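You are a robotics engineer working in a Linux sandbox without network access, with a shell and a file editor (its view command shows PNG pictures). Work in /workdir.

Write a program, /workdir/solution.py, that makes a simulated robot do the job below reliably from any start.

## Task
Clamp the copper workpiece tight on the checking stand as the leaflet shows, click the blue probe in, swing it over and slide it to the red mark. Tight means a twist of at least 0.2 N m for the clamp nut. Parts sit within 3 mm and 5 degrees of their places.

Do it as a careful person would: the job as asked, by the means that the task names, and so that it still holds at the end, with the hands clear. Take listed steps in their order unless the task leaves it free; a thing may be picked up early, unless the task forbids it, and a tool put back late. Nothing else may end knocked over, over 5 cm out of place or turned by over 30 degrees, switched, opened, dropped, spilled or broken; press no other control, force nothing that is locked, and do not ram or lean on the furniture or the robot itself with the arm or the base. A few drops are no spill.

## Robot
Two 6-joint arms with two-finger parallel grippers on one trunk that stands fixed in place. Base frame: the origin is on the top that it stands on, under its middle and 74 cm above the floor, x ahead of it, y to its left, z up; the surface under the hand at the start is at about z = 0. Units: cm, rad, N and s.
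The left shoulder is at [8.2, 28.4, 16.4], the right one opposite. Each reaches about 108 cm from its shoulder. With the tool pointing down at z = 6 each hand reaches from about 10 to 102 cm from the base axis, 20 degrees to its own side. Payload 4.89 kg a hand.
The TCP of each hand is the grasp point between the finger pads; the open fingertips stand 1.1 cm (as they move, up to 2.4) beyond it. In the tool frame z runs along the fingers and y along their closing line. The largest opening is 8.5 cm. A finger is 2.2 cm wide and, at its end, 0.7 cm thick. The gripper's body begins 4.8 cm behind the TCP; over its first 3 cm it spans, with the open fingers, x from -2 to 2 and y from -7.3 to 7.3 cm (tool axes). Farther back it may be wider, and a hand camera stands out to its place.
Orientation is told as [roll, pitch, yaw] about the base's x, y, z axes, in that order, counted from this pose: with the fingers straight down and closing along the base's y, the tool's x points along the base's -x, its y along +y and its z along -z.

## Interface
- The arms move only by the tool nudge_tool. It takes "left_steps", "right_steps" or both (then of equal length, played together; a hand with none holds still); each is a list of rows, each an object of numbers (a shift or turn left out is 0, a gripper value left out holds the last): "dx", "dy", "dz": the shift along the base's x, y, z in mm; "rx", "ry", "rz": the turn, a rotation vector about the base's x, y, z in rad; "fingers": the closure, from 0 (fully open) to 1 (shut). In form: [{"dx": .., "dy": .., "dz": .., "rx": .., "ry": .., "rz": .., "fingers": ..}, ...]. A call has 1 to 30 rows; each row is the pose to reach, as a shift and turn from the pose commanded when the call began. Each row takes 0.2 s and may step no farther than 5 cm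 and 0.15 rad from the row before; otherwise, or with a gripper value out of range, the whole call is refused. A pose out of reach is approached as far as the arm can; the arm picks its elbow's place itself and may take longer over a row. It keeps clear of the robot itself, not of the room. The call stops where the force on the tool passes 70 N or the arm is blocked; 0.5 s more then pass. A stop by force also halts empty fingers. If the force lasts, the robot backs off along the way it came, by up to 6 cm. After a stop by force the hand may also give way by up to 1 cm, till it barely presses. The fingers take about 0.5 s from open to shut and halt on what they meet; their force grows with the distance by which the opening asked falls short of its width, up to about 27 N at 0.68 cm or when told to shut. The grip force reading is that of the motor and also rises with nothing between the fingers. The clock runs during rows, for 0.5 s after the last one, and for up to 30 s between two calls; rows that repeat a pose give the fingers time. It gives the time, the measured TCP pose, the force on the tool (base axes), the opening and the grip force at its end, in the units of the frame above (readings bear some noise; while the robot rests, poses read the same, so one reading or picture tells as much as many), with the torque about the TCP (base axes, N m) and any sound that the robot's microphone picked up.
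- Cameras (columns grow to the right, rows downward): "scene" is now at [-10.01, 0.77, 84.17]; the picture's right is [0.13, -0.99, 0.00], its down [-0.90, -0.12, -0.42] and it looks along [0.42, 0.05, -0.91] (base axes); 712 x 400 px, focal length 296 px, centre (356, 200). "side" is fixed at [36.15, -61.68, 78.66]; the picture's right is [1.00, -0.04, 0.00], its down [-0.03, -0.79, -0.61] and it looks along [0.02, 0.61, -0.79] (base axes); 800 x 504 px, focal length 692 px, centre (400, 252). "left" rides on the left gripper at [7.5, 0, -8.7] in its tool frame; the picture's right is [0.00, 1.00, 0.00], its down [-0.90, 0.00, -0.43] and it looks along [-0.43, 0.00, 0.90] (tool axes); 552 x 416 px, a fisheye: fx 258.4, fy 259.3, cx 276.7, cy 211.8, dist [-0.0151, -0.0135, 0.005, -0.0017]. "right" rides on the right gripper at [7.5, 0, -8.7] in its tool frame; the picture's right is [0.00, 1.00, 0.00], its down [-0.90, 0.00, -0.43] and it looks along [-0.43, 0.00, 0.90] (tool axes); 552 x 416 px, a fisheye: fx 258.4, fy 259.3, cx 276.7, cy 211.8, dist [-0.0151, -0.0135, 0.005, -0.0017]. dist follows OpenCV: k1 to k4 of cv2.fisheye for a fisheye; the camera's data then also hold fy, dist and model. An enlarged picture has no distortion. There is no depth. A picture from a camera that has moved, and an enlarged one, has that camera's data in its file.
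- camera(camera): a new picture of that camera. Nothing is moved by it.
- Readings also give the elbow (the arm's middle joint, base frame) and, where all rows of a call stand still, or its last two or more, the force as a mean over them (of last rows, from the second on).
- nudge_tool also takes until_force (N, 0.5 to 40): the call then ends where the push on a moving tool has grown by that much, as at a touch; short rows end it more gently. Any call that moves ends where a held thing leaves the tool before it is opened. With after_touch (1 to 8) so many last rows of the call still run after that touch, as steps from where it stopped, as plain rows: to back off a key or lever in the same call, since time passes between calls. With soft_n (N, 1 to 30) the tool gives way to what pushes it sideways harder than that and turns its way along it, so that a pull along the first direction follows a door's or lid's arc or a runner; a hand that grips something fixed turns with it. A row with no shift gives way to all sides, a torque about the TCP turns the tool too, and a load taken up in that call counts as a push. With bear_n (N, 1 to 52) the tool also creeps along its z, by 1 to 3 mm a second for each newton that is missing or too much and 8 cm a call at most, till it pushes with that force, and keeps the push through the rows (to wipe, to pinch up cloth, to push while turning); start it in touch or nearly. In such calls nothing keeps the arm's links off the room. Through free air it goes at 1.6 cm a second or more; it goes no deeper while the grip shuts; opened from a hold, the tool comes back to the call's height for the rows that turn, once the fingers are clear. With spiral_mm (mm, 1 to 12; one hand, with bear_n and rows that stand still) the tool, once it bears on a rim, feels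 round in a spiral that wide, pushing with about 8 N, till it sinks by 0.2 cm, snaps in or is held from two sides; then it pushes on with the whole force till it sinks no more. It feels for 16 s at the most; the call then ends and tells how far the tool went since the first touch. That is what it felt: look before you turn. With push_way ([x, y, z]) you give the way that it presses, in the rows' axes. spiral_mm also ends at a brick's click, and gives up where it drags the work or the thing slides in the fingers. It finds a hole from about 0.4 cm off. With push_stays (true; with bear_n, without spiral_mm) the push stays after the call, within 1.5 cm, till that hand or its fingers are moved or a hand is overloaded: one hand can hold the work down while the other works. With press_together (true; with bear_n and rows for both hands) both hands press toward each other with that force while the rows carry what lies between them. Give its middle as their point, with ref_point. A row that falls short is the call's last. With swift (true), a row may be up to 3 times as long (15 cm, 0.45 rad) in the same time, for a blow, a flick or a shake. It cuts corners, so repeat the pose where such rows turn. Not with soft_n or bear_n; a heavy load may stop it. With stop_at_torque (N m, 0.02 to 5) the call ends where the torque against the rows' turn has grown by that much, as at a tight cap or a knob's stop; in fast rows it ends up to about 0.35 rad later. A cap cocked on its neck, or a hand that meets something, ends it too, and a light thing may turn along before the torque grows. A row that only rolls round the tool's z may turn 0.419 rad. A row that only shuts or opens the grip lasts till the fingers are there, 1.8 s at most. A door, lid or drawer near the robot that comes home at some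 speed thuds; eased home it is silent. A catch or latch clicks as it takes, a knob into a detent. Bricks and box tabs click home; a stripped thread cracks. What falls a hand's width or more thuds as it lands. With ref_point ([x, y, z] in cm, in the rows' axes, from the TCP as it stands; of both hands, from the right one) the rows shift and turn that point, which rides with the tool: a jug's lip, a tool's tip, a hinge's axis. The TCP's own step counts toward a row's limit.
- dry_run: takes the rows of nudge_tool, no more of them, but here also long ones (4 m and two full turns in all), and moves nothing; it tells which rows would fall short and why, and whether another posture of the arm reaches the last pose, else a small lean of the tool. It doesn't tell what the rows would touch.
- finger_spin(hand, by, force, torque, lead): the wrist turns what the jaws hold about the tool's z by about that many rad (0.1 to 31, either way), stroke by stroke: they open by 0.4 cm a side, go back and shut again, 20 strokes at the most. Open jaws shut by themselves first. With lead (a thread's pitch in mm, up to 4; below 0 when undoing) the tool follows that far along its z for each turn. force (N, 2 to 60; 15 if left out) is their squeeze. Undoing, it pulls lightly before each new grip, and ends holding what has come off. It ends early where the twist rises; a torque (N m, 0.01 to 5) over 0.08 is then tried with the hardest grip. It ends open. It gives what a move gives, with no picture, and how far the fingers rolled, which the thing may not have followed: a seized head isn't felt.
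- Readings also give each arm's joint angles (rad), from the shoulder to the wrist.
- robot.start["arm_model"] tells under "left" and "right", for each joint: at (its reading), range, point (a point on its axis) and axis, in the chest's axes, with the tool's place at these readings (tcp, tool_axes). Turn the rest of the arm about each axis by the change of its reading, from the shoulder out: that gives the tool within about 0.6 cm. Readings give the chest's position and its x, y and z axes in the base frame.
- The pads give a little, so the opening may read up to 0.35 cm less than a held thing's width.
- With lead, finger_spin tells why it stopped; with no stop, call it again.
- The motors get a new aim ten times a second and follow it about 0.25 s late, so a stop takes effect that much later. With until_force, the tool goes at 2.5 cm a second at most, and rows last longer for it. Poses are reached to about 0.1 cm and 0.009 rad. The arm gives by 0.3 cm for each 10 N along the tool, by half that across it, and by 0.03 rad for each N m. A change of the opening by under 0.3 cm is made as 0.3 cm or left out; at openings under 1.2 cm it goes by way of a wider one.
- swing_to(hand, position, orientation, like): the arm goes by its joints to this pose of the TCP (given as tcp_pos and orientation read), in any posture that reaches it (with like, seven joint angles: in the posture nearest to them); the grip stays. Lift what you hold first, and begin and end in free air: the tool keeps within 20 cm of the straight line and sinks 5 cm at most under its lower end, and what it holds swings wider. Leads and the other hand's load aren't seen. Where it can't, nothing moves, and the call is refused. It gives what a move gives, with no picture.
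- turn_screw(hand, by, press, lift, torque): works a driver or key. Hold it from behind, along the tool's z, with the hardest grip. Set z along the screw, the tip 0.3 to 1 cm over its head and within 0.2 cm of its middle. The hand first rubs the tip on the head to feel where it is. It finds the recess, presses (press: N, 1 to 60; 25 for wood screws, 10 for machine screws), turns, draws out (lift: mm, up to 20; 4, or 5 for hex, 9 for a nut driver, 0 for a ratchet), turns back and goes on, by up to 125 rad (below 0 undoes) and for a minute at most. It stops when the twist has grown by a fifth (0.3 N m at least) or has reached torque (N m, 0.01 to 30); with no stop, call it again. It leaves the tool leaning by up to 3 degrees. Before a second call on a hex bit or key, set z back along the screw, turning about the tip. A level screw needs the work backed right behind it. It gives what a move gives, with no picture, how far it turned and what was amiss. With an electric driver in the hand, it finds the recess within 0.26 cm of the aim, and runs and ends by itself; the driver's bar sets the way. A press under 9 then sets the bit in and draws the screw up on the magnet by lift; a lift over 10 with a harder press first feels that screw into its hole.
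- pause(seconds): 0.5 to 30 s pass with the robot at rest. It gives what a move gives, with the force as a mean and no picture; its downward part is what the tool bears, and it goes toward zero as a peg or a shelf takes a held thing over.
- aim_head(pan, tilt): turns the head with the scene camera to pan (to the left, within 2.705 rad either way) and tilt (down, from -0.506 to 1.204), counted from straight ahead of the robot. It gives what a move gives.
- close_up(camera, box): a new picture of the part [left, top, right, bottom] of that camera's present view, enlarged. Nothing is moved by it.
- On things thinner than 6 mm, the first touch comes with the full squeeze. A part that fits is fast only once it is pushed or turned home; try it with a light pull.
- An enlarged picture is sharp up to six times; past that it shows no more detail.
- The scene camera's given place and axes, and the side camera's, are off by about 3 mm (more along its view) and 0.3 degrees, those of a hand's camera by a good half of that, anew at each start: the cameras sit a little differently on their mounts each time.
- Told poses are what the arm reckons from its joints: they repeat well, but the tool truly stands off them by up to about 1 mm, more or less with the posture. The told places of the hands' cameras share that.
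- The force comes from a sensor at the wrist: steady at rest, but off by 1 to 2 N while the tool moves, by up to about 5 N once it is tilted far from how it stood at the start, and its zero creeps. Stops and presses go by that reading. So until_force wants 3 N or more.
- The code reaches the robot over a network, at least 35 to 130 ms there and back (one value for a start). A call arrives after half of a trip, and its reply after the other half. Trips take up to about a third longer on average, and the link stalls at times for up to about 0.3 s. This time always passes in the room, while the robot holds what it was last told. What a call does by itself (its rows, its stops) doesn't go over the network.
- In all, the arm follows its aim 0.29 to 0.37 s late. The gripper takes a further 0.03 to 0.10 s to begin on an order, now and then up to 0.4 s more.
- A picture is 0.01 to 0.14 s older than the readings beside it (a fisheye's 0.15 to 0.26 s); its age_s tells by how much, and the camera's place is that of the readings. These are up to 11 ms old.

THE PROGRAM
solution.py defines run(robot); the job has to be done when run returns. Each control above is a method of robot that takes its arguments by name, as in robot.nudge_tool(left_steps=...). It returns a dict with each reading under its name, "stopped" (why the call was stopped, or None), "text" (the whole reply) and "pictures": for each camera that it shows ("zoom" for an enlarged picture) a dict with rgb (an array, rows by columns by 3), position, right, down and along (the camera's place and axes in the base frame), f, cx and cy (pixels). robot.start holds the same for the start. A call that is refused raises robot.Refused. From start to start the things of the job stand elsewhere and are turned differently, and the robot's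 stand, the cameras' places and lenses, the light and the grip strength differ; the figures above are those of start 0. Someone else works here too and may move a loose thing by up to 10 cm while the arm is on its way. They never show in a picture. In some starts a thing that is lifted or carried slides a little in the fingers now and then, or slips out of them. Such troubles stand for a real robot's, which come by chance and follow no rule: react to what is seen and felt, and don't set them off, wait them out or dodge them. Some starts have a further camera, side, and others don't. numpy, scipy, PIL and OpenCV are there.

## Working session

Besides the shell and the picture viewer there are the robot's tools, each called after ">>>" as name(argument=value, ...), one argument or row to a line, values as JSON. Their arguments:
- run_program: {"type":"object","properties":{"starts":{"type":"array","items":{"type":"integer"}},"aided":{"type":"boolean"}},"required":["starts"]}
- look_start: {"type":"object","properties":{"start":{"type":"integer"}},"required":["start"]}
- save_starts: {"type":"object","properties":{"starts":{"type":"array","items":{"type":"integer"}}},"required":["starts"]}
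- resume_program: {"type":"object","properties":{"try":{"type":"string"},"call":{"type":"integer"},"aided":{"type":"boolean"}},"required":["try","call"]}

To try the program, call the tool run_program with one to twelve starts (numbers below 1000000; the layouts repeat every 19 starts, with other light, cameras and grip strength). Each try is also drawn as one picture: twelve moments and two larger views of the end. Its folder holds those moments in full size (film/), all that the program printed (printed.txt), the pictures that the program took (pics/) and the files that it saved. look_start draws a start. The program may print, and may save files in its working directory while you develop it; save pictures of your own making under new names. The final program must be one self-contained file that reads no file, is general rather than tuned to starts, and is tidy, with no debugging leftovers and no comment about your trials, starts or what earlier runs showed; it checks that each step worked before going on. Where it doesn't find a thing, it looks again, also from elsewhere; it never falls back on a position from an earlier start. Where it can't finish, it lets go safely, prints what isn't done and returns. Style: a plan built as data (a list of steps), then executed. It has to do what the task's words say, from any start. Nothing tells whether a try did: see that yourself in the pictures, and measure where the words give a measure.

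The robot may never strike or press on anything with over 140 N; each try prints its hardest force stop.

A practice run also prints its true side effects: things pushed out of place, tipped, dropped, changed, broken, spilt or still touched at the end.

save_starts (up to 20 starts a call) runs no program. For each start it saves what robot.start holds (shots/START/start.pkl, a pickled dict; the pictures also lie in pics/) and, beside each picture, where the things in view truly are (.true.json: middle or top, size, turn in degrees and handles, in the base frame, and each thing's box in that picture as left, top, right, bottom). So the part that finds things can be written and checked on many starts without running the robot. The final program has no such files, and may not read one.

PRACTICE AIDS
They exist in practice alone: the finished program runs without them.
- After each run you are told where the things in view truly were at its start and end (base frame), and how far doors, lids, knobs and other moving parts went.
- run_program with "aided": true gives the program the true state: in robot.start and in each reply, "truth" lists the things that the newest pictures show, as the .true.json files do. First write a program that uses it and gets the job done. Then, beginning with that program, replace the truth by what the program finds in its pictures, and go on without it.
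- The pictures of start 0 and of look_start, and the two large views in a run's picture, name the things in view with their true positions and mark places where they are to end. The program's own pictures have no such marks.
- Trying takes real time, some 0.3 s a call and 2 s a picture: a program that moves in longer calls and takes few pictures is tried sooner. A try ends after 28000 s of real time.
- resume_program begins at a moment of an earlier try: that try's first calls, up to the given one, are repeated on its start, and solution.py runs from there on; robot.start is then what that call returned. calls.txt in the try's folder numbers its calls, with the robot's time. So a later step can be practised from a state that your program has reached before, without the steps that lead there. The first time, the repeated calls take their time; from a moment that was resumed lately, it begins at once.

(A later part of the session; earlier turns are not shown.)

```bash
cd /workdir; cat src/45_bench.py src/50_hand.py
```

```text
# --------------------------------------------------------------- the bench

ORIGIN = pose_of((0, 0, 0))
TABLE = block(ORIGIN, (-30, 150), (-150, 150), (-5, 0))
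TRUNK = [post(ORIGIN, (0, 0), 5.6, 0, 7), block(ORIGIN, (-13, 7.5), (-2.9, 2.9), (7, 9.6)),
         block(ORIGIN, (-13, 1.5), (-2.5, 2.5), (7, 30)),
         *(post(ORIGIN, (6, y), 12.5, 0, 5) for y in (-42, 42))]


class Bench:
    """What is known of the things on the table."""

    def __init__(self):
        self.stand = self.leaflet = None
        self.swing = self.travel = 0.0
        self.wood, self.holder = [], []
        self.fitted = []    # (part, pose) of what has been put in place
        self.loose = {}     # for each part still needed, its likely (score, pose) pairs
        self.wanted = [WORKPIECE, PROBE, NUT, WASHER, PIN, PIN]
        self.lost_at = None     # where the part in hand was last known to be
        self.doubted = []   # (part, pose) where a closer look showed nothing
        self.blocked = []   # grips on the way to which the fingers met something

    def arm_frame(self, swing=None):
        pivot = moved(self.stand, (*PIVOT, 0))
        return pose_of(pivot[:3], pivot[3] + (self.swing if swing is None else swing))

    def slide_frame(self):
        return moved(self.arm_frame(), (-self.travel, 0, 0))

    def fixtures(self):
        return [*TRUNK, *stand_solids(self.stand), leaflet_solid(self.leaflet),
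                *swing_solids(self.arm_frame(), self.slide_frame())]

    def bounds(self):
        """The table, its ends that are not searched, and the wall behind the leaflet."""
        return [TABLE, *(block(ORIGIN, (20, 150), ys, (0, 10)) for ys in ((-150, -41), (50, 150))),
                block(ORIGIN, (self.leaflet[0] + 19, 150), (-150, 150), (0, 150))]

    def parts(self, but_kind=None):
        """The (part, pose) of everything fitted, and of the likeliest loose parts."""
        return self.fitted + [(part, pose) for part, found in self.loose.items() if part is not but_kind
                              for score, pose in found[:self.wanted.count(part)] if score > part.match]

    def solids(self, but=None):
        """Everything that a hand has to keep clear of, but the part at that pose."""
        kept = [solid for part, pose in self.parts() for solid in part.solids(pose)
                if but is None or np.linalg.norm(pose[:3] - but[:3]) > 0.95]
        return self.bounds() + self.fixtures() + self.wood + self.holder + kept

    def find_fixtures(self, view):
        """Look for the stand and the leaflet; tells whether both show."""
        plate = seeds(view, "slate", AREA, PLATE_TOP, 0.6, 3.5)
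        score, stand = find_fixture(view, STAND, plate, around(np.pi, 0.07), 0.35)
        if score < 0.5:
            return False
        behind = level_grid(stand[:2] + np.array([[-2, -25], [26, 25]]), 0, 0.7)
        score, self.leaflet = find_fixture(view, LEAFLET, behind, around(0.35, 0.035), 0.5)
        self.stand = pose_of(stand[:3], wrapped(stand[3]))
        return score > 0.6

    def find_swing_arm(self, view):
        """The (score, frame) of the swing arm."""
        frames = np.array([self.arm_frame(angle) for angle in np.arange(-0.1, 1.6, 0.01)])
        frame = frames[view.score(SWING_ARM, frames, 0.15).argmax()]
        return polished(view, SWING_ARM, frame, [0.1, 0.1, 0, 0.03, 0], 0.12)

    def rank(self, part, found):
        """Keep those of these places of a part that are worth a closer look, the best first."""
        def doubt(pose):
            return 0.3 * sum(other is part and np.linalg.norm(pose[:2] - where[:2]) < 1.0
                             for other, where in self.doubted)

        scores = np.array([score - doubt(pose) for score, pose in found])
        ranked = best_apart(np.array([pose for _, pose in found]), scores, 1.5, 5)
        self.loose[part] = [(score, pose) for score, pose in ranked if score > part.match - 0.1]

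    def floors(self):
        """The level tops on which something may come to lie."""
        slabs = [part.solids(pose)[0] for part, pose in self.parts() if part is WORKPIECE]
        return [TABLE, stand_solids(self.stand)[0], *self.wood, *slabs]

    def floor_under(self, pose):
        return max(floor.top() for floor in self.floors()
                   if floor is TABLE or floor.is_under(pose[:3]) and floor.top() < pose[2])

    def stances(self, part, floors):
        """The ways (floor, height of its middle, pitch) in which a part may rest, likeliest first."""
        perches = [(wood, part.perch, 0) for wood in self.wood if part.perch]
        return [perches] + [[(floor, floor.top() + z, pitch) for floor in floors] for z, pitch in part.rests]

    def search(self, part, views, stances, area=AREA):
        """Likely (score, pose) pairs of a part that rests in one of these ways."""
        solids = self.fixtures() + self.wood
        solids += [solid for other, pose in self.parts(part) for solid in other.solids(pose)]
        return [pair for view in views for floor, z, pitch in stances
                for pair in find_part(view, part, floor, z, pitch, area,
                                      [solid for solid in solids if solid.top() > floor.top() + 0.1])]

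    def search_all(self, part, view, area):
        """Likely (score, pose) pairs of a part, however it rests."""
        return self.search(part, [view], sum(self.stances(part, self.floors()), []), area)

    def find_loose(self, overview, tiles):
        """Look for everything that is not in place yet."""
        self.loose = {}
        self.wood = [Solid(pose, (*half, 1.6)) for pose, half in find_wood(overview)]
        for part in dict.fromkeys(self.wanted):
            found = []
            for stances in self.stances(part, [TABLE]):
                found += self.search(part, [overview] if part is WORKPIECE else tiles, stances)
                self.rank(part, found)
                if sum(part.is_sure(score) for score, _ in self.loose[part]) >= self.wanted.count(part):
                    break
        for part, pose in self.parts():
            if part is PROBE and not pose[4] and part in self.wanted:
                self.holder = [post(at_height(pose, 0), (0, 0), 3.2, 0, 4.6)]
            for wood in self.wood:
                if part is WASHER and wood.is_under(pose[:3]):
                    wood.half = (*wood.half[:2], 1.1)

    def replace(self, part, old, new):
        """Note that a loose part is no longer at one pose, or is now at another."""
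        kept = [(score, pose) for score, pose in self.loose.get(part, [])
                if old is None or np.linalg.norm(pose[:2] - old[:2]) > 1.5]
        self.loose[part] = kept if new is None else [(1.0, new)] + kept

    def note_fitted(self, part, pose):
        self.fitted.append((part, pose))
        self.wanted.remove(part)

    def place_of(self, part):
        return next(pose for other, pose in self.fitted if other is part)

    def set_swing(self, swing, travel):
        """Note the arm's angle and the slide's travel; a fitted probe rides along."""
        self.swing, self.travel = swing, travel
        for part, pose in self.fitted:
            if part is PROBE:
                pose[:2] = point_on(self.slide_frame(), (*SOCKET, 0))[:2]

    def doubt(self, part, pose):
        self.doubted.append((part, pose))
        self.replace(part, pose, None)


# ---------------------------------------------------------------- the hands

class Trouble(Exception):
    """Something that the job needs could not be done."""


@dataclass
class Hold:
    """A part between the fingers, with its pose in the hand's axes.

    The flat pads leave that pose no yaw but none or half a turn.
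    """
    part: Part
    local: np.ndarray

    @classmethod
    def between(cls, hand_pose, part, pose):
        flip = np.pi * (part.has_heading(pose) and np.cos(pose[3] - hand_pose[3]) < 0)
        offset = (pose[:3] - hand_pose[:3]) @ axes_of(hand_pose) * [1, 0, 1]
        lean = pose[4] - np.cos(flip) * hand_pose[4]
        return cls(part, pose_of(offset, flip, wrapped(lean, np.pi * (2 - part.two_ended))))

    def is_straight(self):
        """Whether the part stands along the fingers, near their middle."""
        return abs(self.local[4]) < 0.05 and abs(self.local[0]) < self.part.play

    def hand_poses(self, seat):
        """The poses of the hand that hold the part in that seat."""
        flip, lean = self.local[3:]
        yaws = seat[3] - flip + (ANY_YAW if self.part.outline.turned else LAPS)
        if self.part.outline.turned:
            seat = seat * [1, 1, 1, 1, np.copysign(1, lean)]
        poses = with_yaws(seat[None, :3], yaws, np.cos(flip) * (seat[4] - lean))
        return moved(poses, -self.local[:3])

    def hand_pose(self, seat, yaw):
        """That one of them which is turned most nearly to this yaw."""
        poses = self.hand_poses(seat)
        return poses[abs(poses[:, 3] - yaw).argmin()]

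    def balls(self):
        spans = [np.linspace(-half, half, int(half) + 2) for half in self.part.half]
        points = np.stack(np.meshgrid(*spans), -1).reshape(-1, 3)
        return np.pad(point_on(self.local, points), ((0, 0), (0, 1)))


def carried(hand_pose, local):
    """The pose of a held part in the base frame, or of each in an array of them."""
    angles = local[..., 3:] + hand_pose[3:] * np.cos(local[..., 3:4] * [0, 1])
    return np.concatenate([point_on(hand_pose, local[..., :3]), angles], -1)


class Hand:
    """One arm with its gripper and camera."""

    CAMERA = np.array([-7.5, 0, 8.7])
    CAMERA_AXES = np.array([[0, 1, 0], [0.903, 0, 0.43], [0.43, 0, -0.903]])
    GIVE = np.array([0.015, 0.015, 0.03])   # cm for each newton

    def __init__(self, robot, name, sounds):
        self.robot, self.name, self.sounds = robot, name, sounds
        self.side = 1 if name == "left" else -1
        self.lens = robot.start["pictures"][name]
        self.base = np.add(robot.start["arm_model"][name]["point"][0], robot.start["chest position"])
        self.mount = np.zeros(6)
        self.stand = None   # the stand's pose as this hand sees it
        self.hold = None
        self.read(robot.start)

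    def read(self, reply):
        def reading(key):
            return np.array(reply[f"{self.name}_{key}"])

        self.stopped, self.text = reply["stopped"], reply["text"]
        self.sounds += re.findall(r"\w+", " ".join(re.findall(r"heard: (.*)", self.text)))
        self.force, self.width = reading("contact_force"), float(reading("grip_width"))
        self.axes = Rotation.from_euler("xyz", reading("orientation")).as_matrix()
        joints = reading("joint angles")
        wound = self.side * (joints[6] - joints[0])
        yaw = wound + wrapped(np.arctan2(-self.axes[0, 1], self.axes[1, 1]) - wound)
        self.pose = pose_of(reading("tcp_pos"), yaw, np.arctan2(-self.axes[2, 0], self.axes[2, 2]))

    def heading(self, poses):
        """The direction in which the arm points when the hand is at these poses."""
        out = poses[:, :3] + 24.2 * axes_of(poses)[..., 2] - self.base
        aside = np.arcsin(np.minimum(13.4 / np.hypot(out[:, 0], out[:, 1]), 1))
        return np.arctan2(out[:, 1], out[:, 0]) + self.side * aside

    def balls(self, poses, width, loaded=False):
        """The gripper, the three wrist joints and maybe the load at each pose."""
        local = gripper_balls(width)
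        if loaded and self.hold:
            local = np.vstack([local, self.hold.balls()])
        axes, heading = axes_of(poses), self.heading(poses)
        across = np.stack([-np.sin(heading), np.cos(heading), 0 * heading], 1)
        third = poses[:, :3] + 24.2 * axes[..., 2]
        second = third - 10 * unit(np.cross(across, axes[..., 2]))
        wrist = np.stack([third, second, second + self.side * 12.7 * across], 1)
        centres = np.hstack([poses[:, None, :3] + local[:, :3] @ axes.transpose(0, 2, 1), wrist])
        radii = np.broadcast_to([*local[:, 3], 6.5, 6.5, 6.5], centres.shape[:2])
        return np.dstack([centres, radii])

    def rows_to(self, poses):
        turns = Rotation.from_matrix(axes_of(poses) @ self.axes.T).as_rotvec()
        long_way = turns[:, 2] * (poses[:, 3] - self.pose[3]) < -0.5
        turns[long_way] -= 2 * np.pi * unit(turns[long_way])
        return [dict(zip(("dx", "dy", "dz", "rx", "ry", "rz"), row.tolist()))
                for row in np.hstack([10 * (poses[:, :3] - self.pose[:3]), turns])]

    def nudge(self, rows, **options):
        self.read(self.robot.nudge_tool(**{self.name + "_steps": rows}, **options))

    def dry_run(self, path):
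        rows = self.rows_to(subdivided([self.pose, *path], 40, 1.2))
        return self.robot.dry_run(**{self.name + "_steps": rows})["text"]

    def can_follow(self, path):
        return "every row is in reach" in self.dry_run(path)

    def may_reach(self, pose):
        return "no clear posture" not in self.dry_run([pose])

    def follow(self, path, step=None, **options):
        """Move through these poses; tells whether the hand got to the end."""
        step = step or (2.5 if self.hold else 4.0)
        return self.play(subdivided([self.pose, *path], step, 0.032 * max(step, 2)), **options)

    def play(self, poses, **options):
        for first in range(0, len(poses), 20):
            leg = poses[first:first + 20]
            self.nudge(self.rows_to(leg), **options)
            miss = abs(self.pose - leg[-1])
            if self.stopped or miss[:3].max() > 0.6 or miss[3:].max() > 0.05:
                return False
        return True

    def settle(self, pose):
        """Go to a pose nearby, in free air, and get there exactly."""
        for _ in range(4):
            miss = abs(self.pose - pose)
            if miss[:3].max() < 0.025 and miss[3:].max() < 0.003:
                break
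            self.follow([pose], 1.5)

    def feel(self, pose, force=4.0, step=0.3):
        """Move gently toward a pose, stopping at a touch; tells how far it fell short."""
        self.follow([pose], step, until_force=force)
        return np.linalg.norm(self.pose[:3] - pose[:3])

    def press(self, force, **options):
        self.nudge([{}] * 8, bear_n=force, push_way=[0, 0, -1], **options)

    def ease(self, free_force):
        """Give way to whatever pushes harder than it did in free air."""
        for _ in range(3):
            push = self.force - free_force
            if np.linalg.norm(push) < 2.5:
                break
            self.follow([shifted(self.pose, push * self.GIVE)])

    def open_to(self, width):
        self.nudge([{"fingers": float(np.clip(1 - width / OPEN, 0, 1))}])

    def shut(self):
        self.open_to(0)
        self.wait()

    def spin(self, angle, squeeze, torque):
        """Screw on what is between the fingers; tells the twist that stopped it, if any."""
        self.read(self.robot.finger_spin(hand=self.name, by=angle, force=squeeze, torque=torque,
                                         lead=THREAD_LEAD))
        log("spin text", [l for l in self.text.split("\n") if not l.startswith(("left", "right", "chest", "clock", "head"))])  #DEV
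        slipped = re.search(r"at about ([\d.]+) N m", self.text)
        return float(slipped[1]) if slipped else torque * ("rose to the torque" in self.text)

    def spans(self, part):
        """Whether the fingers' opening is that part's width."""
        return abs(self.width - 2 * part.half[1]) < 0.45

    def check_grip(self):
        if not self.spans(self.hold.part):
            raise Trouble(f"the {self.hold.part.name} has slipped in the fingers")

    def wait(self):
        self.read(self.robot.pause(seconds=0.5))

    def look(self, point, radius):
        """An enlarged picture of what lies within that radius of a point."""
        self.wait()
        lens = self.lens
        ray = self.CAMERA_AXES @ ((point - self.pose[:3]) @ self.axes - self.CAMERA)
        angle = np.arctan2(np.hypot(*ray[:2]), ray[2])
        bent = angle * np.polyval([*lens["dist"][::-1], 1], angle ** 2)
        middle = np.array([lens["cx"], lens["cy"]]) + lens["f"] * bent * unit(ray[:2])
        reach = lens["f"] * np.arctan(radius / np.linalg.norm(ray))
        return enlarged(self.robot, self.name, lens, middle - reach, middle + reach, self.mount)


def enlarged(robot, camera, picture, low, high, mount):
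    """A new view of the part of a camera's picture between two corners."""
    size = np.array(np.shape(picture["rgb"])[1::-1])
    box = np.concatenate([np.clip(low, 0, size - 20), np.clip(high, 20, size)]).astype(int)
    return View(robot.close_up(camera=camera, box=box.tolist())["pictures"]["zoom"], mount)


def head_views(robot, mount, areas):
    """An enlarged picture of each of these areas of the table, from the head."""
    robot.aim_head(pan=0.0, tilt=1.1)
    robot.pause(seconds=0.5)
    whole = View(robot.camera(camera="scene")["pictures"]["scene"])
    corners = [whole.project(np.array([(x, y, 1) for x in area[:, 0] for y in area[:, 1]])) for area in areas]
    return [enlarged(robot, "scene", whole.picture, box.min(0), box.max(0), mount) for box in corners]
```

```bash
cd /workdir; cat src/60_worker.py
```

```text
# ------------------------------------------- getting about, looking, handling

LOOKOUT = (48, 26, 44)      # the left hand's place while the head looks at the table
ASIDE = (45, 50, 38)        # its place while the right hand works
HUB = (28, 0, 0)            # over this point either hand can turn freely
STANDOFF = 7.0


class Worker:
    """The two hands at the bench, and their skills."""

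    def __init__(self, robot):
        self.robot = robot
        self.sounds = []
        self.hands = [Hand(robot, name, self.sounds) for name in ("left", "right")]
        self.bench = Bench()
        self.head_mount = np.zeros(6)
        self.surveyed = False   # whether the bench's loose parts are up to date

    # -- getting about

    def routes(self, hand, goal):
        """Paths to the goal, as low as they can be: straight, then by the hub."""
        solids = self.bench.solids()

        def room(*path):
            return gaps(hand.balls(subdivided(path, 1.5, 0.1), hand.width, True), solids).min()

        def leg(start, end, lowest):
            for z in np.arange(lowest, max(lowest + 1, 45), 1.5):
                ends = [at_height(start, z), at_height(end, z)]
                if room(*ends) > 1.4:
                    return ends
            return ends

        start = hand.pose
        hub_in, hub_out = (pose_of(HUB, *pose[3:]) for pose in (start, goal))
        yield [*leg(start, goal, max(start[2], goal[2])), goal]
        for lowest in (goal[2], 28):
            yield [*leg(start, hub_in, start[2]), *leg(hub_in, hub_out, max(lowest, goal[2])),
                   *leg(hub_out, goal, goal[2]), goal]

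    def travel(self, hand, goal, *then):
        """Go to the goal, if it and the poses after it can be reached; tells whether."""
        for path in self.routes(hand, goal):
            if hand.can_follow([*path, *then]):
                if not hand.follow(path):
                    raise Trouble(f"the {hand.name} hand was stopped on its way: {hand.stopped}")
                return True
        return False

    def park(self, hand, place):
        goal = pose_of(np.multiply(place, (1, hand.side, 1)))
        if np.linalg.norm(hand.pose - goal) > 1 and not self.travel(hand, goal):
            raise Trouble(f"the {hand.name} arm cannot get out of the way")

    def hands_for(self, point):
        """The nearer hand, then the other one, each with the bench to itself."""
        for hand, idle in (self.hands, self.hands[::-1])[::1 if point[1] > -3 else -1]:
            self.park(idle, ASIDE)
            yield hand

    def approach(self, hand, targets, starts, costs, width, solids):
        """Go to the start of the best way in to a target that is clear and in reach.

        Returns that target's index, or None.
        """
        stages = [shifted(targets, share * (starts - targets)[:, :3] + 0.25 * UP)
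                  for share in (0, 0.15, 0.3, 0.5, 0.75, 1)]
        room = np.min([gaps(hand.balls(stage, width), solids) for stage in stages], 0)
        twist = abs(targets[:, 3] - hand.heading(targets))
        costs = (costs + (np.maximum(1.5 - room, 0) ** 2).sum(1) + 0.1 * twist ** 2
                 + 0.2 * np.minimum(abs(targets[:, 3] - hand.pose[3]), 0.5))
        costs[(room.min(1) < 0.2) | (twist > 2.9)] = np.inf
        wrists = backed(targets, 24)[:, :3]
        for _ in range(40):
            index = costs.argmin()
            start, target = starts[index], targets[index]
            if np.isinf(costs[index]):
                break
            if np.linalg.norm(hand.pose - start) < 1.0 and hand.can_follow([start, target]):
                hand.settle(start)
                return index
            if hand.may_reach(target) and self.travel(hand, start, target):
                log("approach", hand.name, target, "room", room[index].min(), "cost", costs[index], "try", _)  #DEV
                return index
            alike = np.linalg.norm(wrists - wrists[index], axis=1) < 3
            costs += np.where(abs(targets[:, 3] - target[3]) < 0.3, np.inf, 3.0) ** alike - 1
        log("no approach", hand.name, targets[0], "tries", _, "room", room.min(1).max())  #DEV
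        return None

    def withdraw(self, hand, distance=STANDOFF):
        if not hand.follow([backed(hand.pose, distance)], 2.0):
            raise Trouble(f"the {hand.name} hand was stopped drawing back: {hand.stopped}")

    # -- looking

    def head_views(self, *areas):
        """With the arms out of sight, an enlarged picture of each area from the head."""
        for hand in sorted(self.hands, key=lambda hand: hand.pose[2]):
            self.park(hand, LOOKOUT)
        return head_views(self.robot, self.head_mount, areas)

    def survey(self):
        xs, ys = np.linspace(*AREA[:, 0], 4), np.linspace(*AREA[:, 1], 3)
        tiles = [np.array([[xs[i] - 2, ys[j] - 2], [xs[i + 1] + 3, ys[j + 1] + 2]])
                 for i in range(3) for j in range(2)]
        overview, *views = self.head_views(OVERVIEW, *tiles)
        self.bench.find_loose(overview, views)
        self.surveyed = True
        log("survey", *(f"{p.name} {[(round(float(s), 2), q.round(1).tolist()) for s, q in f]}" for p, f in self.bench.loose.items()))  #DEV

    def look_round(self, part, spot):
        """Look for a part with a hand's camera, from above a spot on the table."""
        poses = np.vstack([with_yaws((spot + 22 * UP)[None], around(2.4, 0.4), lean) for lean in (0, 0.3)])
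        poses = shifted(poses, -0.7 * (axes_of(poses) @ Hand.CAMERA) * [1, 1, 0])
        bench = self.bench
        for hand in self.hands_for(spot):
            hand.open_to(OPEN)
            if self.approach(hand, poses, poses, 3 * poses[:, 4], OPEN, bench.solids()) is not None:
                view = hand.look(spot, 14)
                found = bench.search_all(part, view, area_round(spot, 13))
                bench.rank(part, [pair for pair in found if pair[0] > part.match] + bench.loose[part])
                log("look round", spot, [(round(float(s), 2), q.round(1).tolist()) for s, q in bench.loose[part]])  #DEV
                note("round", view, part=part.name, hand=hand.pose, spot=spot)  #DEV
                return

    def locate(self, part):
        """The best (score, pose) of a loose part, looked for all over the table if need be."""
        bench = self.bench
        if not self.surveyed:
            self.survey()
        start, bench.lost_at = bench.lost_at, None
        if start is None:
            start = bench.stand[:3]
        else:
            self.look_round(part, start)
        spots = start + grid(ORIGIN, x=around(64, 16), y=around(80, 16))[:, :3]
        spots = spots[((spots[:, :2] > AREA[0]) & (spots[:, :2] < AREA[1])).all(1)
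                      & (leaflet_solid(bench.leaflet).distance(spots) > -2)]
        for spot in spots[np.argsort(np.linalg.norm(spots - start, axis=1))]:
            if not bench.loose[part]:
                self.look_round(part, spot)
        if not bench.loose[part]:
            self.surveyed, bench.doubted = False, []
            raise Trouble(f"the {part.name} is nowhere to be seen")
        return bench.loose[part][0]

    def lose_track(self, pose):
        """Note that a part is somewhere near this pose, and others may have moved."""
        self.bench.lost_at, self.surveyed = pose[:3] * [1, 1, 0], False

    def examine(self, hand, part, pose):
        """A part's exact pose from close by, or None if it is not about there."""
        view = hand.look(pose[:3], max(part.half) + 3)
        score, seen = best_of((score + 0.12 * max(1 - np.linalg.norm((seen - pose)[:3]), 0) - 0.06, seen)
                              for score, seen in self.bench.search_all(part, view, area_round(pose, 3)))
        if seen is not None:
            spread = [0.2, 0.2, 0, 0.05 * part.has_heading(seen), 0]
            seen = polished(view, part.outline, seen, spread, 0.06)[1]
        log("examine", part.name, score, seen, None if seen is None else seen - pose, truth(part))  #DEV
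        note("examine", view, part=part.name, hand=hand.pose, pose=seen)  #DEV
        return seen if score > part.match else None

    # -- handling

    def reach_over(self, part, pose):
        """Bring a hand in line with its grip on a part; returns the hand and that grip, or None."""
        grips = part.grips(pose, self.bench.floor_under(pose))
        starts, leans = backed(grips, STANDOFF), abs(grips[:, 4])
        solids = self.bench.solids(but=pose)
        eyes = starts[:, :3] + axes_of(starts) @ Hand.CAMERA
        costs = 12.0 * (leans == 0) if pose[4] else 8 * (leans > 0) + 6 * leans
        costs += 2.0 * (gaps(sight_lines(eyes, pose[:3]), solids).min(1) < 0.5)
        for other in self.bench.blocked:
            costs += 6.0 * ((np.linalg.norm(grips[:, :3] - other[:3], axis=1) < 1.5)
                            & (abs(wrapped(grips[:, 3] - other[3], np.pi)) < 0.5))
        for hand in self.hands_for(pose):
            for play in (0.7, 0.35):
                width = 2 * (part.half[1] + play)
                if abs(hand.width - width) > 0.3:
                    hand.open_to(width)
                index = self.approach(hand, grips, starts, costs, width, solids)
                if index is not None:
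                    return hand, grips[index]
        return None

    def line_up(self, part):
        """Get a hand over a part, as seen from close by; returns the hand, its grip and the part's pose."""
        for _ in range(10):
            score, pose = self.locate(part)
            hand, grip = self.reach_over(part, pose) or (None, None)
            seen = hand and self.examine(hand, part, pose)
            if seen is None:
                self.bench.doubt(part, pose)
                if hand and part.is_sure(score):
                    self.lose_track(pose)
                continue
            self.bench.replace(part, pose, seen)
            grips = part.grips(seen, self.bench.floor_under(seen))
            changes = np.linalg.norm((grips - grip) * [1, 1, 1, 3, 3], axis=1)
            if seen[4] == pose[4] and changes.min() < 0.4:
                return hand, grips[changes.argmin()], seen
        raise Trouble(f"no hand gets at the {part.name}")

    def pick_up(self, part):
        """Find a part, grip it and lift it; returns the hand."""
        hand, grip, pose = self.line_up(part)
        hand.settle(backed(grip, STANDOFF))
        reached = hand.feel(grip) < 0.3
        if reached:
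            hand.shut()
        else:
            self.bench.blocked.append(grip)
        log("gripped", hand.pose, hand.pose - grip, hand.width, hand.force, _G)  #DEV
        if not (reached and hand.spans(part)):
            self.let_go(hand)
            self.lose_track(pose)
            raise Trouble(f"the fingers did not get round the {part.name}")
        hand.hold = Hold.between(hand.pose, part, pose)
        self.bench.replace(part, pose, None)
        lifted = shifted(hand.pose, UP)
        hand.follow([lifted, backed(lifted, 5 if part is PROBE else 2.5)], 1.0)
        self.measure_hold(hand)
        return hand

    def measure_hold(self, hand):
        """See how the part sits in the fingers now."""
        part, local = hand.hold.part, hand.hold.local
        view = hand.look(carried(hand.pose, local)[:3], max(part.half) + 1.5)
        hand.check_grip()

        def fitted(start, spread):
            values = fit(lambda v: [(view, part.outline, carried(hand.pose, v))], start, spread,
                         (0.08, 0.05, 0.03))
            return view.score(part.outline, carried(hand.pose, values), 0.03)[0], values

        reach = 0.2 * max(part.half) + 0.8
        trials = grid(local, x=around(reach, 0.12), z=around(reach, 0.12), pitch=around(0.4, 0.08))
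        rough = trials[view.score(part.outline, carried(hand.pose, trials), 0.08).argmax()]
        firm = fitted(local, [0.1, 0.03, 0.02, 0, 0.005])
        slid = fitted(rough, [0.3, 0.03, 0.3, 0, 0.1])
        log("hold", part.name, local, "firm", firm[0], firm[1] - local, "slid", slid[0], slid[1] - local, hand.width)  #DEV
        note("hold", view, part=part.name, hand=hand.pose, local=local, width=hand.width)  #DEV
        hand.hold.local = (slid if slid[0] > firm[0] + 0.3 else firm)[1] * [1, 0, 1, 1, 1]

    def carry_over(self, hand, seat, height, solids):
        """Carry the held part to this height over its seat; returns the hand's yaw."""
        targets = hand.hold.hand_poses(seat)
        width = hand.width + 1.2
        index = self.approach(hand, targets, shifted(targets, height * UP), 0, width, solids)
        if index is None:
            return None
        return targets[index, 3]

    def let_go(self, hand):
        """Open the fingers a little and draw the hand back."""
        hand.open_to(min(hand.width + 1.2, OPEN))
        hand.hold = None
        self.withdraw(hand)

    def lower(self, hand, home, entry, push):
        """Lower the held part till it bears, feeling for the way in if it catches.

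        Tells whether it got home.
        """
        hand.settle(shifted(home, (entry + 0.8) * UP))
        hand.wait()
        free_force = hand.force
        hand.feel(shifted(home, -0.5 * UP), 4.0, 0.15)
        log("touch", hand.pose - home, hand.force - free_force, bool(hand.stopped))  #DEV
        hand.press(push)
        log("press", hand.pose - home, hand.force - free_force, bool(hand.stopped))  #DEV
        if entry and hand.pose[2] - home[2] > 0.5:
            hand.press(push, spiral_mm=4)
            log("spiral", hand.pose - home, hand.force - free_force, hand.stopped, hand.text[-300:])  #DEV
        hand.ease(free_force)
        hand.check_grip()
        return hand.pose[2] - home[2] < 0.5

    def resting_places(self, hand):
        """Where the held part may be left, as (pose, entry): upright if it can be."""
        part, bench = hand.hold.part, self.bench
        if part is PROBE:
            yield from ((at_height(holder.pose, part.perch), 4.0) for holder in bench.holder)
        spots = level_grid(np.array([[16, -20], [44, 22]]), 1.0, 2.0).reshape(-1, 3)
        room = np.min([solid.distance(spots) for solid in bench.solids()[1:]], 0)
        costs = (0.03 * np.linalg.norm(spots - hand.pose[:3], axis=1)
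                 + 0.1 * np.maximum(abs(spots[:, 1]) - 10, 0) - np.minimum(room, part.half[0] + 8))
        yaw = bench.stand[3] + np.copysign(QUARTER, np.sin(hand.pose[3] + hand.hold.local[3]))
        for z, pitch in part.rests:
            for _, spot in best_apart(spots, -costs, 5, 4):
                yield pose_of((*spot[:2], z), yaw, pitch), 0

    def set_down(self, hand):
        """Leave the held part where it is safe and can be picked up again."""
        part = hand.hold.part
        for place, entry in self.resting_places(hand):
            yaw = self.carry_over(hand, shifted(place, 0.3 * UP), entry + 2.5, self.bench.solids(but=place))
            if yaw is None:
                continue
            self.measure_hold(hand)
            if self.lower(hand, hand.hold.hand_pose(place, yaw), entry, 3) or not entry:
                pose = carried(hand.pose, hand.hold.local)
                log("set down", pose, hand.force)  #DEV
                self.let_go(hand)
                self.bench.replace(part, None, pose_of((*pose[:2], place[2]), pose[3], place[4]))
                return
        raise Trouble(f"there is no free spot for the {part.name}")
```

```bash
cd /workdir; cat src/70_job.py src/90_plan.py src/95_dev.py; ls src; cat tmp/build.sh tmp/exp.sh
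```

```text
# ----------------------------------------------------------------- the job

FIRM_TWIST = 0.38       # N m
SWING_SLACK = 0.015     # rad


@dataclass
class Seat:
    """Where a part goes on the stand, and how it goes in."""
    part: Part
    spot: tuple     # its middle once it is in, in the stand's axes
    entry: float    # how far it goes in after it first meets its counterpart
    push: float     # N
    yaw: float = 0.0


class Job(Worker):
    """The steps of the job."""

    twist = 0.0     # the most that the nut has been felt to take

    def get_bearings(self):
        """Find the stand and the leaflet, and gauge each camera on the stand."""
        for hand in self.hands:
            hand.follow([at_height(hand.pose, max(hand.pose[2], 42))])
        for hand in self.hands:
            hand.follow([pose_of(np.multiply(LOOKOUT, (1, hand.side, 1)))])
        overview, = head_views(self.robot, np.zeros(6), [OVERVIEW])
        views = chain([overview], (hand.look(np.mean(AREA, 0) @ np.eye(2, 3), 40) for hand in self.hands))
        view = next((view for view in views if self.bench.find_fixtures(view)), None)
        if view is None:
            raise Trouble("the checking stand and the leaflet are not to be seen")
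        self.bench.swing = self.bench.find_swing_arm(view)[1][3] - self.bench.stand[3]
        for hand in self.hands_for(self.bench.stand):
            self.gauge_hand(hand)

        def sighting(mount):
            overview.correct(mount)
            return [(overview, STAND, self.bench.stand)]

        self.head_mount = fit(sighting, np.zeros(6), [0.3, 0.3, 0.5] + [0.005] * 3, (0.35, 0.2, 0.15))
        overview.correct(self.head_mount)
        self.bench.swing = self.bench.find_swing_arm(view)[1][3] - self.bench.stand[3]
        log("bearings", self.bench.stand, self.bench.leaflet, np.degrees(self.bench.swing))  #DEV

    def gauge_hand(self, hand):
        """Views of the stand from several sides tell its pose and the camera's mount."""
        stand, views = self.bench.stand, []
        for yaw, z in ((0, 26), (1.5, 17.5), (0, 17.5), (-1.5, 17.5)):
            if self.travel(hand, pose_of(point_on(stand, (-5.5, 0, z)), yaw * hand.side)):
                views.append(hand.look(point_on(stand, (-3.5, 0, PLATE_TOP)), 11))

        def sightings(values):
            for view in views:
                view.correct(values[5:])
            return [(view, STAND, values[:5]) for view in views]

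        if len(views) < 3:
            raise Trouble(f"the {hand.name} hand cannot look at the stand")
        values = fit(sightings, [*stand, *hand.mount], [0.5, 0.5, 0, 0.02, 0, 0.2, 0.2, 0.25] + [0.004] * 3,
                     (0.3, 0.2, 0.12, 0.07, 0.04))
        scores = [view.score(outline, pose, 0.04)[0] for view, outline, pose in sightings(values)]
        log("gauge", hand.name, values[:5], values[5:8], 1000 * values[8:], np.array(scores))  #DEV
        if min(scores) < 0.5:
            raise Trouble(f"the {hand.name} camera does not show the stand clearly")
        self.bench.stand = hand.stand = values[:5]
        hand.mount = values[5:]

    def bring(self, part, seat_of, height):
        """Fetch a part and hold it at this height over its seat, with a straight grip.

        Returns the hand and its pose for the part in the seat.
        """
        for _ in range(6):
            hand = self.pick_up(part)
            if hand.hold.is_straight() or part is PROBE:
                yaw = self.carry_over(hand, seat_of(hand), height, self.bench.solids())
                if yaw is not None:
                    self.measure_hold(hand)
                    if hand.hold.is_straight() or part is PROBE:
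                        return hand, yaw
            self.set_down(hand)
        raise Trouble(f"the {part.name} cannot be held straight over its place")

    def insert(self, hand, home, entry, push):
        if not self.lower(hand, home, entry, push):
            raise Trouble(f"the {hand.hold.part.name} does not go in")

    def check_seat(self, hand, part, seat):
        """Make sure that the part is in its seat, looking from several sides if need be."""
        outline = part.outline.above(PLATE_TOP - seat[2])
        spread = [0.05, 0.05, 0.3, 0.02 * part.has_heading(seat), 0]
        for pose in hand.pose + np.outer((0, 0.9, -0.9), (0, 0, 0, 1, 0)):
            if np.allclose(pose, hand.pose) or self.travel(hand, pose):
                view = hand.look(seat[:3], max(part.half) + 2)
                score, seen = polished(view, outline, seat, spread, 0.1)
                log("seated", part.name, score, seen - seat)  #DEV
                note("seated", view, part=part.name, hand=hand.pose, pose=seat)  #DEV
                if score > part.match and np.linalg.norm(seen[:3] - seat[:3]) < 0.25:
                    self.bench.note_fitted(part, seat)
                    return
        self.lose_track(seat)
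        raise Trouble(f"the {part.name} is not in its place")

    def fit_part(self, seat):
        def seat_of(hand):
            return moved(hand.stand, seat.spot) + [0, 0, 0, seat.yaw, 0]

        hand, yaw = self.bring(seat.part, seat_of, seat.entry + 2)
        self.insert(hand, hand.hold.hand_pose(seat_of(hand), yaw), seat.entry, seat.push)
        self.let_go(hand)
        self.check_seat(hand, seat.part, seat_of(hand))

    def screw_on(self, seat):
        """Stand the nut on the stud's end, and run it down till it turns no more."""
        def seat_of(hand):
            return moved(hand.stand, seat.spot)

        hand, yaw = self.bring(NUT, lambda hand: shifted(seat_of(hand), seat.entry * UP), 2)
        home = hand.hold.hand_pose(seat_of(hand), yaw)
        self.insert(hand, shifted(home, seat.entry * UP), 0, seat.push)
        hand.hold = None
        for _ in range(5):
            self.twist = hand.spin(12, 15, FIRM_TWIST)
            log("spin", self.twist, hand.pose - home, hand.force)  #DEV
            if self.twist:
                break
            hand.settle(at_height(hand.pose, max(hand.pose[2], home[2] + 0.1)))
        self.withdraw(hand)
        self.check_seat(hand, NUT, seat_of(hand))

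    def tighten(self, needed):
        """Give the nut more strokes, gripped by all its height; then try it with that twist."""
        nut = self.bench.place_of(NUT)
        hand = min(self.hands, key=lambda hand: np.linalg.norm(hand.pose[:3] - nut[:3]))
        grips = with_yaws((nut[:3] + (finger_reach(2.6) - 0.58) * UP)[None], around(1.6, 0.2))
        hand.open_to(3.8)
        index = self.approach(hand, grips, backed(grips, 3), 0, 3.8, self.bench.solids(but=nut))
        if index is None or hand.feel(grips[index]) > 0.3:
            raise Trouble("the fingers do not get round the nut")

        def strokes(depth, angle, torque):
            hand.settle(pose_of(grips[index, :3] - depth * UP, hand.pose[3]))
            return hand.spin(angle, 60, torque)

        for _ in range(3):
            if strokes(0.22, 2.5, FIRM_TWIST) >= FIRM_TWIST:
                break
        self.twist = max(self.twist, strokes(0, 1, needed))
        log("tighten", self.twist, hand.pose, hand.force)  #DEV
        self.withdraw(hand)
        note("nut", hand.look(nut[:3], 3), hand=hand.pose)  #DEV
        if self.twist < needed:
            raise Trouble(f"the nut has not been felt to take a twist of {needed} N m")

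    def watch_swing_arm(self, hand):
        """Read the arm's angle with a hand's camera; returns the view and the arm's frame."""
        bench = self.bench
        view = hand.look(point_on(bench.arm_frame(), (-7, 0, SCALE_TOP)), 9)
        score, frame = bench.find_swing_arm(view)
        log("swing arm", score, frame - bench.arm_frame(0), np.degrees(frame[3] - bench.stand[3]))  #DEV
        note("swing", view, hand=hand.pose, frame=frame)  #DEV
        if score < 0.45:
            raise Trouble("the swing arm is not to be seen clearly")
        bench.set_swing(frame[3] - bench.stand[3], bench.travel)
        return view, frame

    def click_in(self, seat):
        bench = self.bench
        hand, yaw = self.bring(PROBE, lambda _: moved(bench.slide_frame(), seat.spot), seat.entry + 3)
        view, frame = self.watch_swing_arm(hand)
        score, slide = find_slide(view, frame)
        log("slide", score, slide - frame)  #DEV
        if score < 0.3:
            raise Trouble("the probe's socket is not to be seen clearly")
        bench.set_swing(bench.swing, np.linalg.norm(slide[:2] - frame[:2]))
        socket = moved(slide, seat.spot)
        home = hand.hold.hand_pose(socket, yaw)
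        self.insert(hand, home, seat.entry, 8)
        free_force = hand.force
        if hand.hold.is_straight():
            hand.press(seat.push)
            log("click", hand.pose - home, hand.force)  #DEV
            hand.ease(free_force)
        self.let_go(hand)
        self.check_seat(hand, PROBE, socket)

    def press_home(self, push):
        """If the probe's catch has not been heard to take, press on the probe's end."""
        top = shifted(self.bench.place_of(PROBE), (PROBE.half[2] + finger_reach(0)) * UP)
        tops = with_yaws(top[None, :3], around(1.6, 0.4))
        if self.clicked():
            return
        for hand in self.hands_for(top):
            hand.shut()
            solids = self.bench.solids(but=self.bench.place_of(PROBE))
            index = self.approach(hand, tops, backed(tops, 3), 0, 0, solids)
            if index is not None:
                hand.feel(backed(tops[index], -0.5))
                hand.press(push)
                log("press home", hand.pose - tops[index], hand.force)  #DEV
                self.withdraw(hand, 3)
                break
        if not self.clicked():
            raise Trouble("the probe has not clicked in")

    def clicked(self):
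        """Whether the last thing heard from the probe's catch was that it took."""
        return [sound for sound in self.sounds if sound in ("snap", "pop")][-1:] == ["snap"]

    def swing_home(self):
        bench = self.bench

        def at_knob(swing):
            return moved(bench.arm_frame(swing), (*KNOB, KNOB_TOP + 0.8))

        for hand in self.hands_for(at_knob(bench.swing)):
            hand.open_to(2.4)
            over = backed(at_knob(bench.swing), 6)
            if self.travel(hand, over, *(at_knob(swing) for swing in np.linspace(bench.swing, 0, 4))):
                break
        else:
            raise Trouble("no hand can swing the arm")
        self.watch_swing_arm(hand)
        hand.settle(backed(at_knob(bench.swing), 3))
        hand.wait()
        free_force = hand.force
        if hand.feel(at_knob(bench.swing)) > 0.3:
            raise Trouble("the fingers do not get round the knob")
        arc = [*np.arange(bench.swing, 0.05, -0.035), *np.arange(0.05, -0.1, -0.01)]
        hand.play(np.array([at_knob(swing) for swing in arc]), until_force=7)
        log("swung", hand.pose - at_knob(0), hand.force - free_force, bool(hand.stopped))  #DEV
        hand.ease(free_force)
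        bench.set_swing(max(hand.pose[3] - bench.stand[3], 0), bench.travel)
        self.let_go(hand)
        self.watch_swing_arm(hand)
        if abs(bench.swing) > SWING_SLACK:
            raise Trouble("the arm has not swung all the way")

    def way_to_mark(self, hand):
        """How far outward the slide has to go for its pointer to meet the red mark."""
        view, frame = self.watch_swing_arm(hand)
        mark, pointer = (place_on_scale(view, frame, colour) for colour in ("red", "yellow"))
        log("mark", mark, pointer)  #DEV
        if mark is None or pointer is None:
            raise Trouble("the pointer and the red mark are not to be seen")
        self.bench.set_swing(self.bench.swing, pointer + SOCKET[0])
        return mark - pointer

    def slide_to_mark(self):
        """Push the probe along with the open fingers either side of it."""
        bench, play = self.bench, 0.5

        def at_probe(way=0.0):
            return moved(bench.slide_frame(), (SOCKET[0] - way, SOCKET[1], 12.6)) + [0, 0, 0, QUARTER, 0]

        for hand in self.hands_for(shifted(at_probe(), (0, -20, 0))):
            hand.open_to(2 * (PROBE.half[1] + play))
            if self.travel(hand, backed(at_probe(), STANDOFF), at_probe()):
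                break
        else:
            raise Trouble("no hand can reach the probe")
        way, lags = self.way_to_mark(hand), {1: play + 0.06, -1: play + 0.06}
        for _ in range(5):
            if abs(way) < 0.1:
                break
            direction, goal = np.sign(way), at_probe(way)
            hand.settle(backed(at_probe(), 6))
            if hand.feel(at_probe()) > 0.3:
                raise Trouble("the fingers do not get round the probe")
            hand.feel(at_probe(way + direction * lags[direction]), 10, 0.15)
            log("slid", hand.pose - goal, hand.force)  #DEV
            hand.follow([goal, backed(goal, STANDOFF)], 1.0)
            way = self.way_to_mark(hand)
            lags[direction] += np.clip(0.5 * direction * way, -0.1, 0.1)
        if abs(way) > 0.18:
            raise Trouble("the pointer does not stay at the red mark")

    def clear_hands(self):
        for hand in sorted(self.hands, key=lambda hand: hand.pose[2]):
            self.park(hand, LOOKOUT)

    def recover(self):
        """After a step has gone wrong: empty the hands safely and draw them back."""
        for hand in self.hands:
            hand.wait()
            if hand.hold and hand.width < 0.4:
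                hand.hold = None
                self.lose_track(hand.pose)
            if hand.hold:
                hand.follow([shifted(hand.pose, 3 * UP)], 1.0)
                self.set_down(hand)
            elif hand.pose[2] < 25:
                hand.follow([backed(hand.pose, STANDOFF)], 2.0)


# ---------------------------------------------------------------- the plan

PLAN = [
    ("find the checking stand", Job.get_bearings),
    ("put in the first pin", Job.fit_part, Seat(PIN, (*HOLES[0], 2.1), entry=1.4, push=12)),
    ("put in the second pin", Job.fit_part, Seat(PIN, (*HOLES[1], 2.1), entry=1.4, push=12)),
    ("lay the workpiece on the pins", Job.fit_part,
     Seat(WORKPIECE, (*np.mean(HOLES, 0), 2.8), entry=2.3, push=12, yaw=-QUARTER)),
    ("put the washer on the stud", Job.fit_part, Seat(WASHER, (*STUD, 3.4), entry=1.1, push=5)),
    ("screw the nut on", Job.screw_on, Seat(NUT, (*STUD, 4.35), entry=0.68, push=5)),
    ("tighten the nut", Job.tighten, 0.2),
    ("put the probe in its socket", Job.click_in, Seat(PROBE, (*SOCKET, 9.8), entry=5.0, push=23)),
    ("see that the probe has clicked in", Job.press_home, 28),
    ("swing the probe over", Job.swing_home),
    ("slide the probe to the red mark", Job.slide_to_mark),
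    ("clear the hands", Job.clear_hands),
]
ATTEMPTS = 8


def attempt(job, title, action, *arguments):
    """Carry out one step, trying again after a mishap; tells whether it is done."""
    for _ in range(ATTEMPTS):
        try:
            action(job, *arguments)
            print(f"Done: {title}.")
            return True
        except (Trouble, job.robot.Refused) as trouble:
            print(f"Setback while trying to {title}: {trouble}.")
        try:
            job.recover()
        except (Trouble, job.robot.Refused) as trouble:
            print(f"Setback while clearing the hands: {trouble}.")
    return False


def run(robot):
    job = Job(robot)
    dev_start(job)  #DEV
    for number, step in enumerate(PLAN):
        if not attempt(job, *step):
            print("Not done:", "; ".join(title for title, *_ in PLAN[number:]) + ".")
            return
    print("The job is done.")
#DEVFILE
np.set_printoptions(suppress=True, linewidth=200, precision=2)
_J = []
_T = []
_G = []
def dev_start(job):
    import time
    _J[:] = [job, time.time(), 0]
    r = job.robot
    class Counting:
        def __getattr__(self, k):
            v = getattr(r, k)
            if not callable(v) or k == "Refused": return v
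            def call(**kw):
                _J[2] += 1
                out = v(**kw)
                if "clock" in out: _J[3:] = [out["clock"]]
                if out.get("truth"): _T[:] = out["truth"]
                _G[:] = [out.get("left_grasp_force"), out.get("right_grasp_force")]
                if out.get("stopped") and "as much as was asked" not in str(out["stopped"]) and k != "finger_spin": log("STOP", k, out["stopped"])
                if "heard" in out["text"]: log("HEARD", k, [l for l in out["text"].split("\n") if "heard" in l])
                return out
            return call
    job.robot = Counting()
    for h in job.hands: h.robot = job.robot
def log(*a):
    if _J: print("[%d %.0f]" % (_J[2], (_J[3:] or [0])[0]), *(round(float(v), 2) if isinstance(v, (float, np.floating)) else v for v in a))
def truth(part):
    return [(t["centre"], t["yaw"], t["tilt"]) for t in _T if part.name in t["name"] and "leaflet" not in t["name"] and "slide" not in t["name"]]
_N = []
def note(kind, view, **data):
    import pickle
    if not _J: return
    pic = dict(view.picture); pic["rgb"] = cv2.imencode(".png", np.asarray(pic["rgb"], np.uint8))[1]
    _N.append(dict(kind=kind, call=_J[2], picture=pic, mount=view.mount, stand=_J[0].bench.stand, truth=list(_T), **data))
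    pickle.dump(_N, open("notes.pkl", "wb"))
10_geometry.py
20_vision.py
25_room.py
30_things.py
40_search.py
45_bench.py
50_hand.py
60_worker.py
70_job.py
90_plan.py
95_dev.py
cd /workdir
if [ "$1" = final ]; then cat $(grep -L DEVFILE src/*.py) | grep -v '#DEV' > solution.py; else cat src/*.py > solution.py; fi
python3 -c "import solution"
# usage: sh tmp/exp.sh file.py  -> solution.py = dev build + experiment overriding run()
cd /workdir; cat src/*.py "$1" > solution.py; python3 -c "import solution"
```

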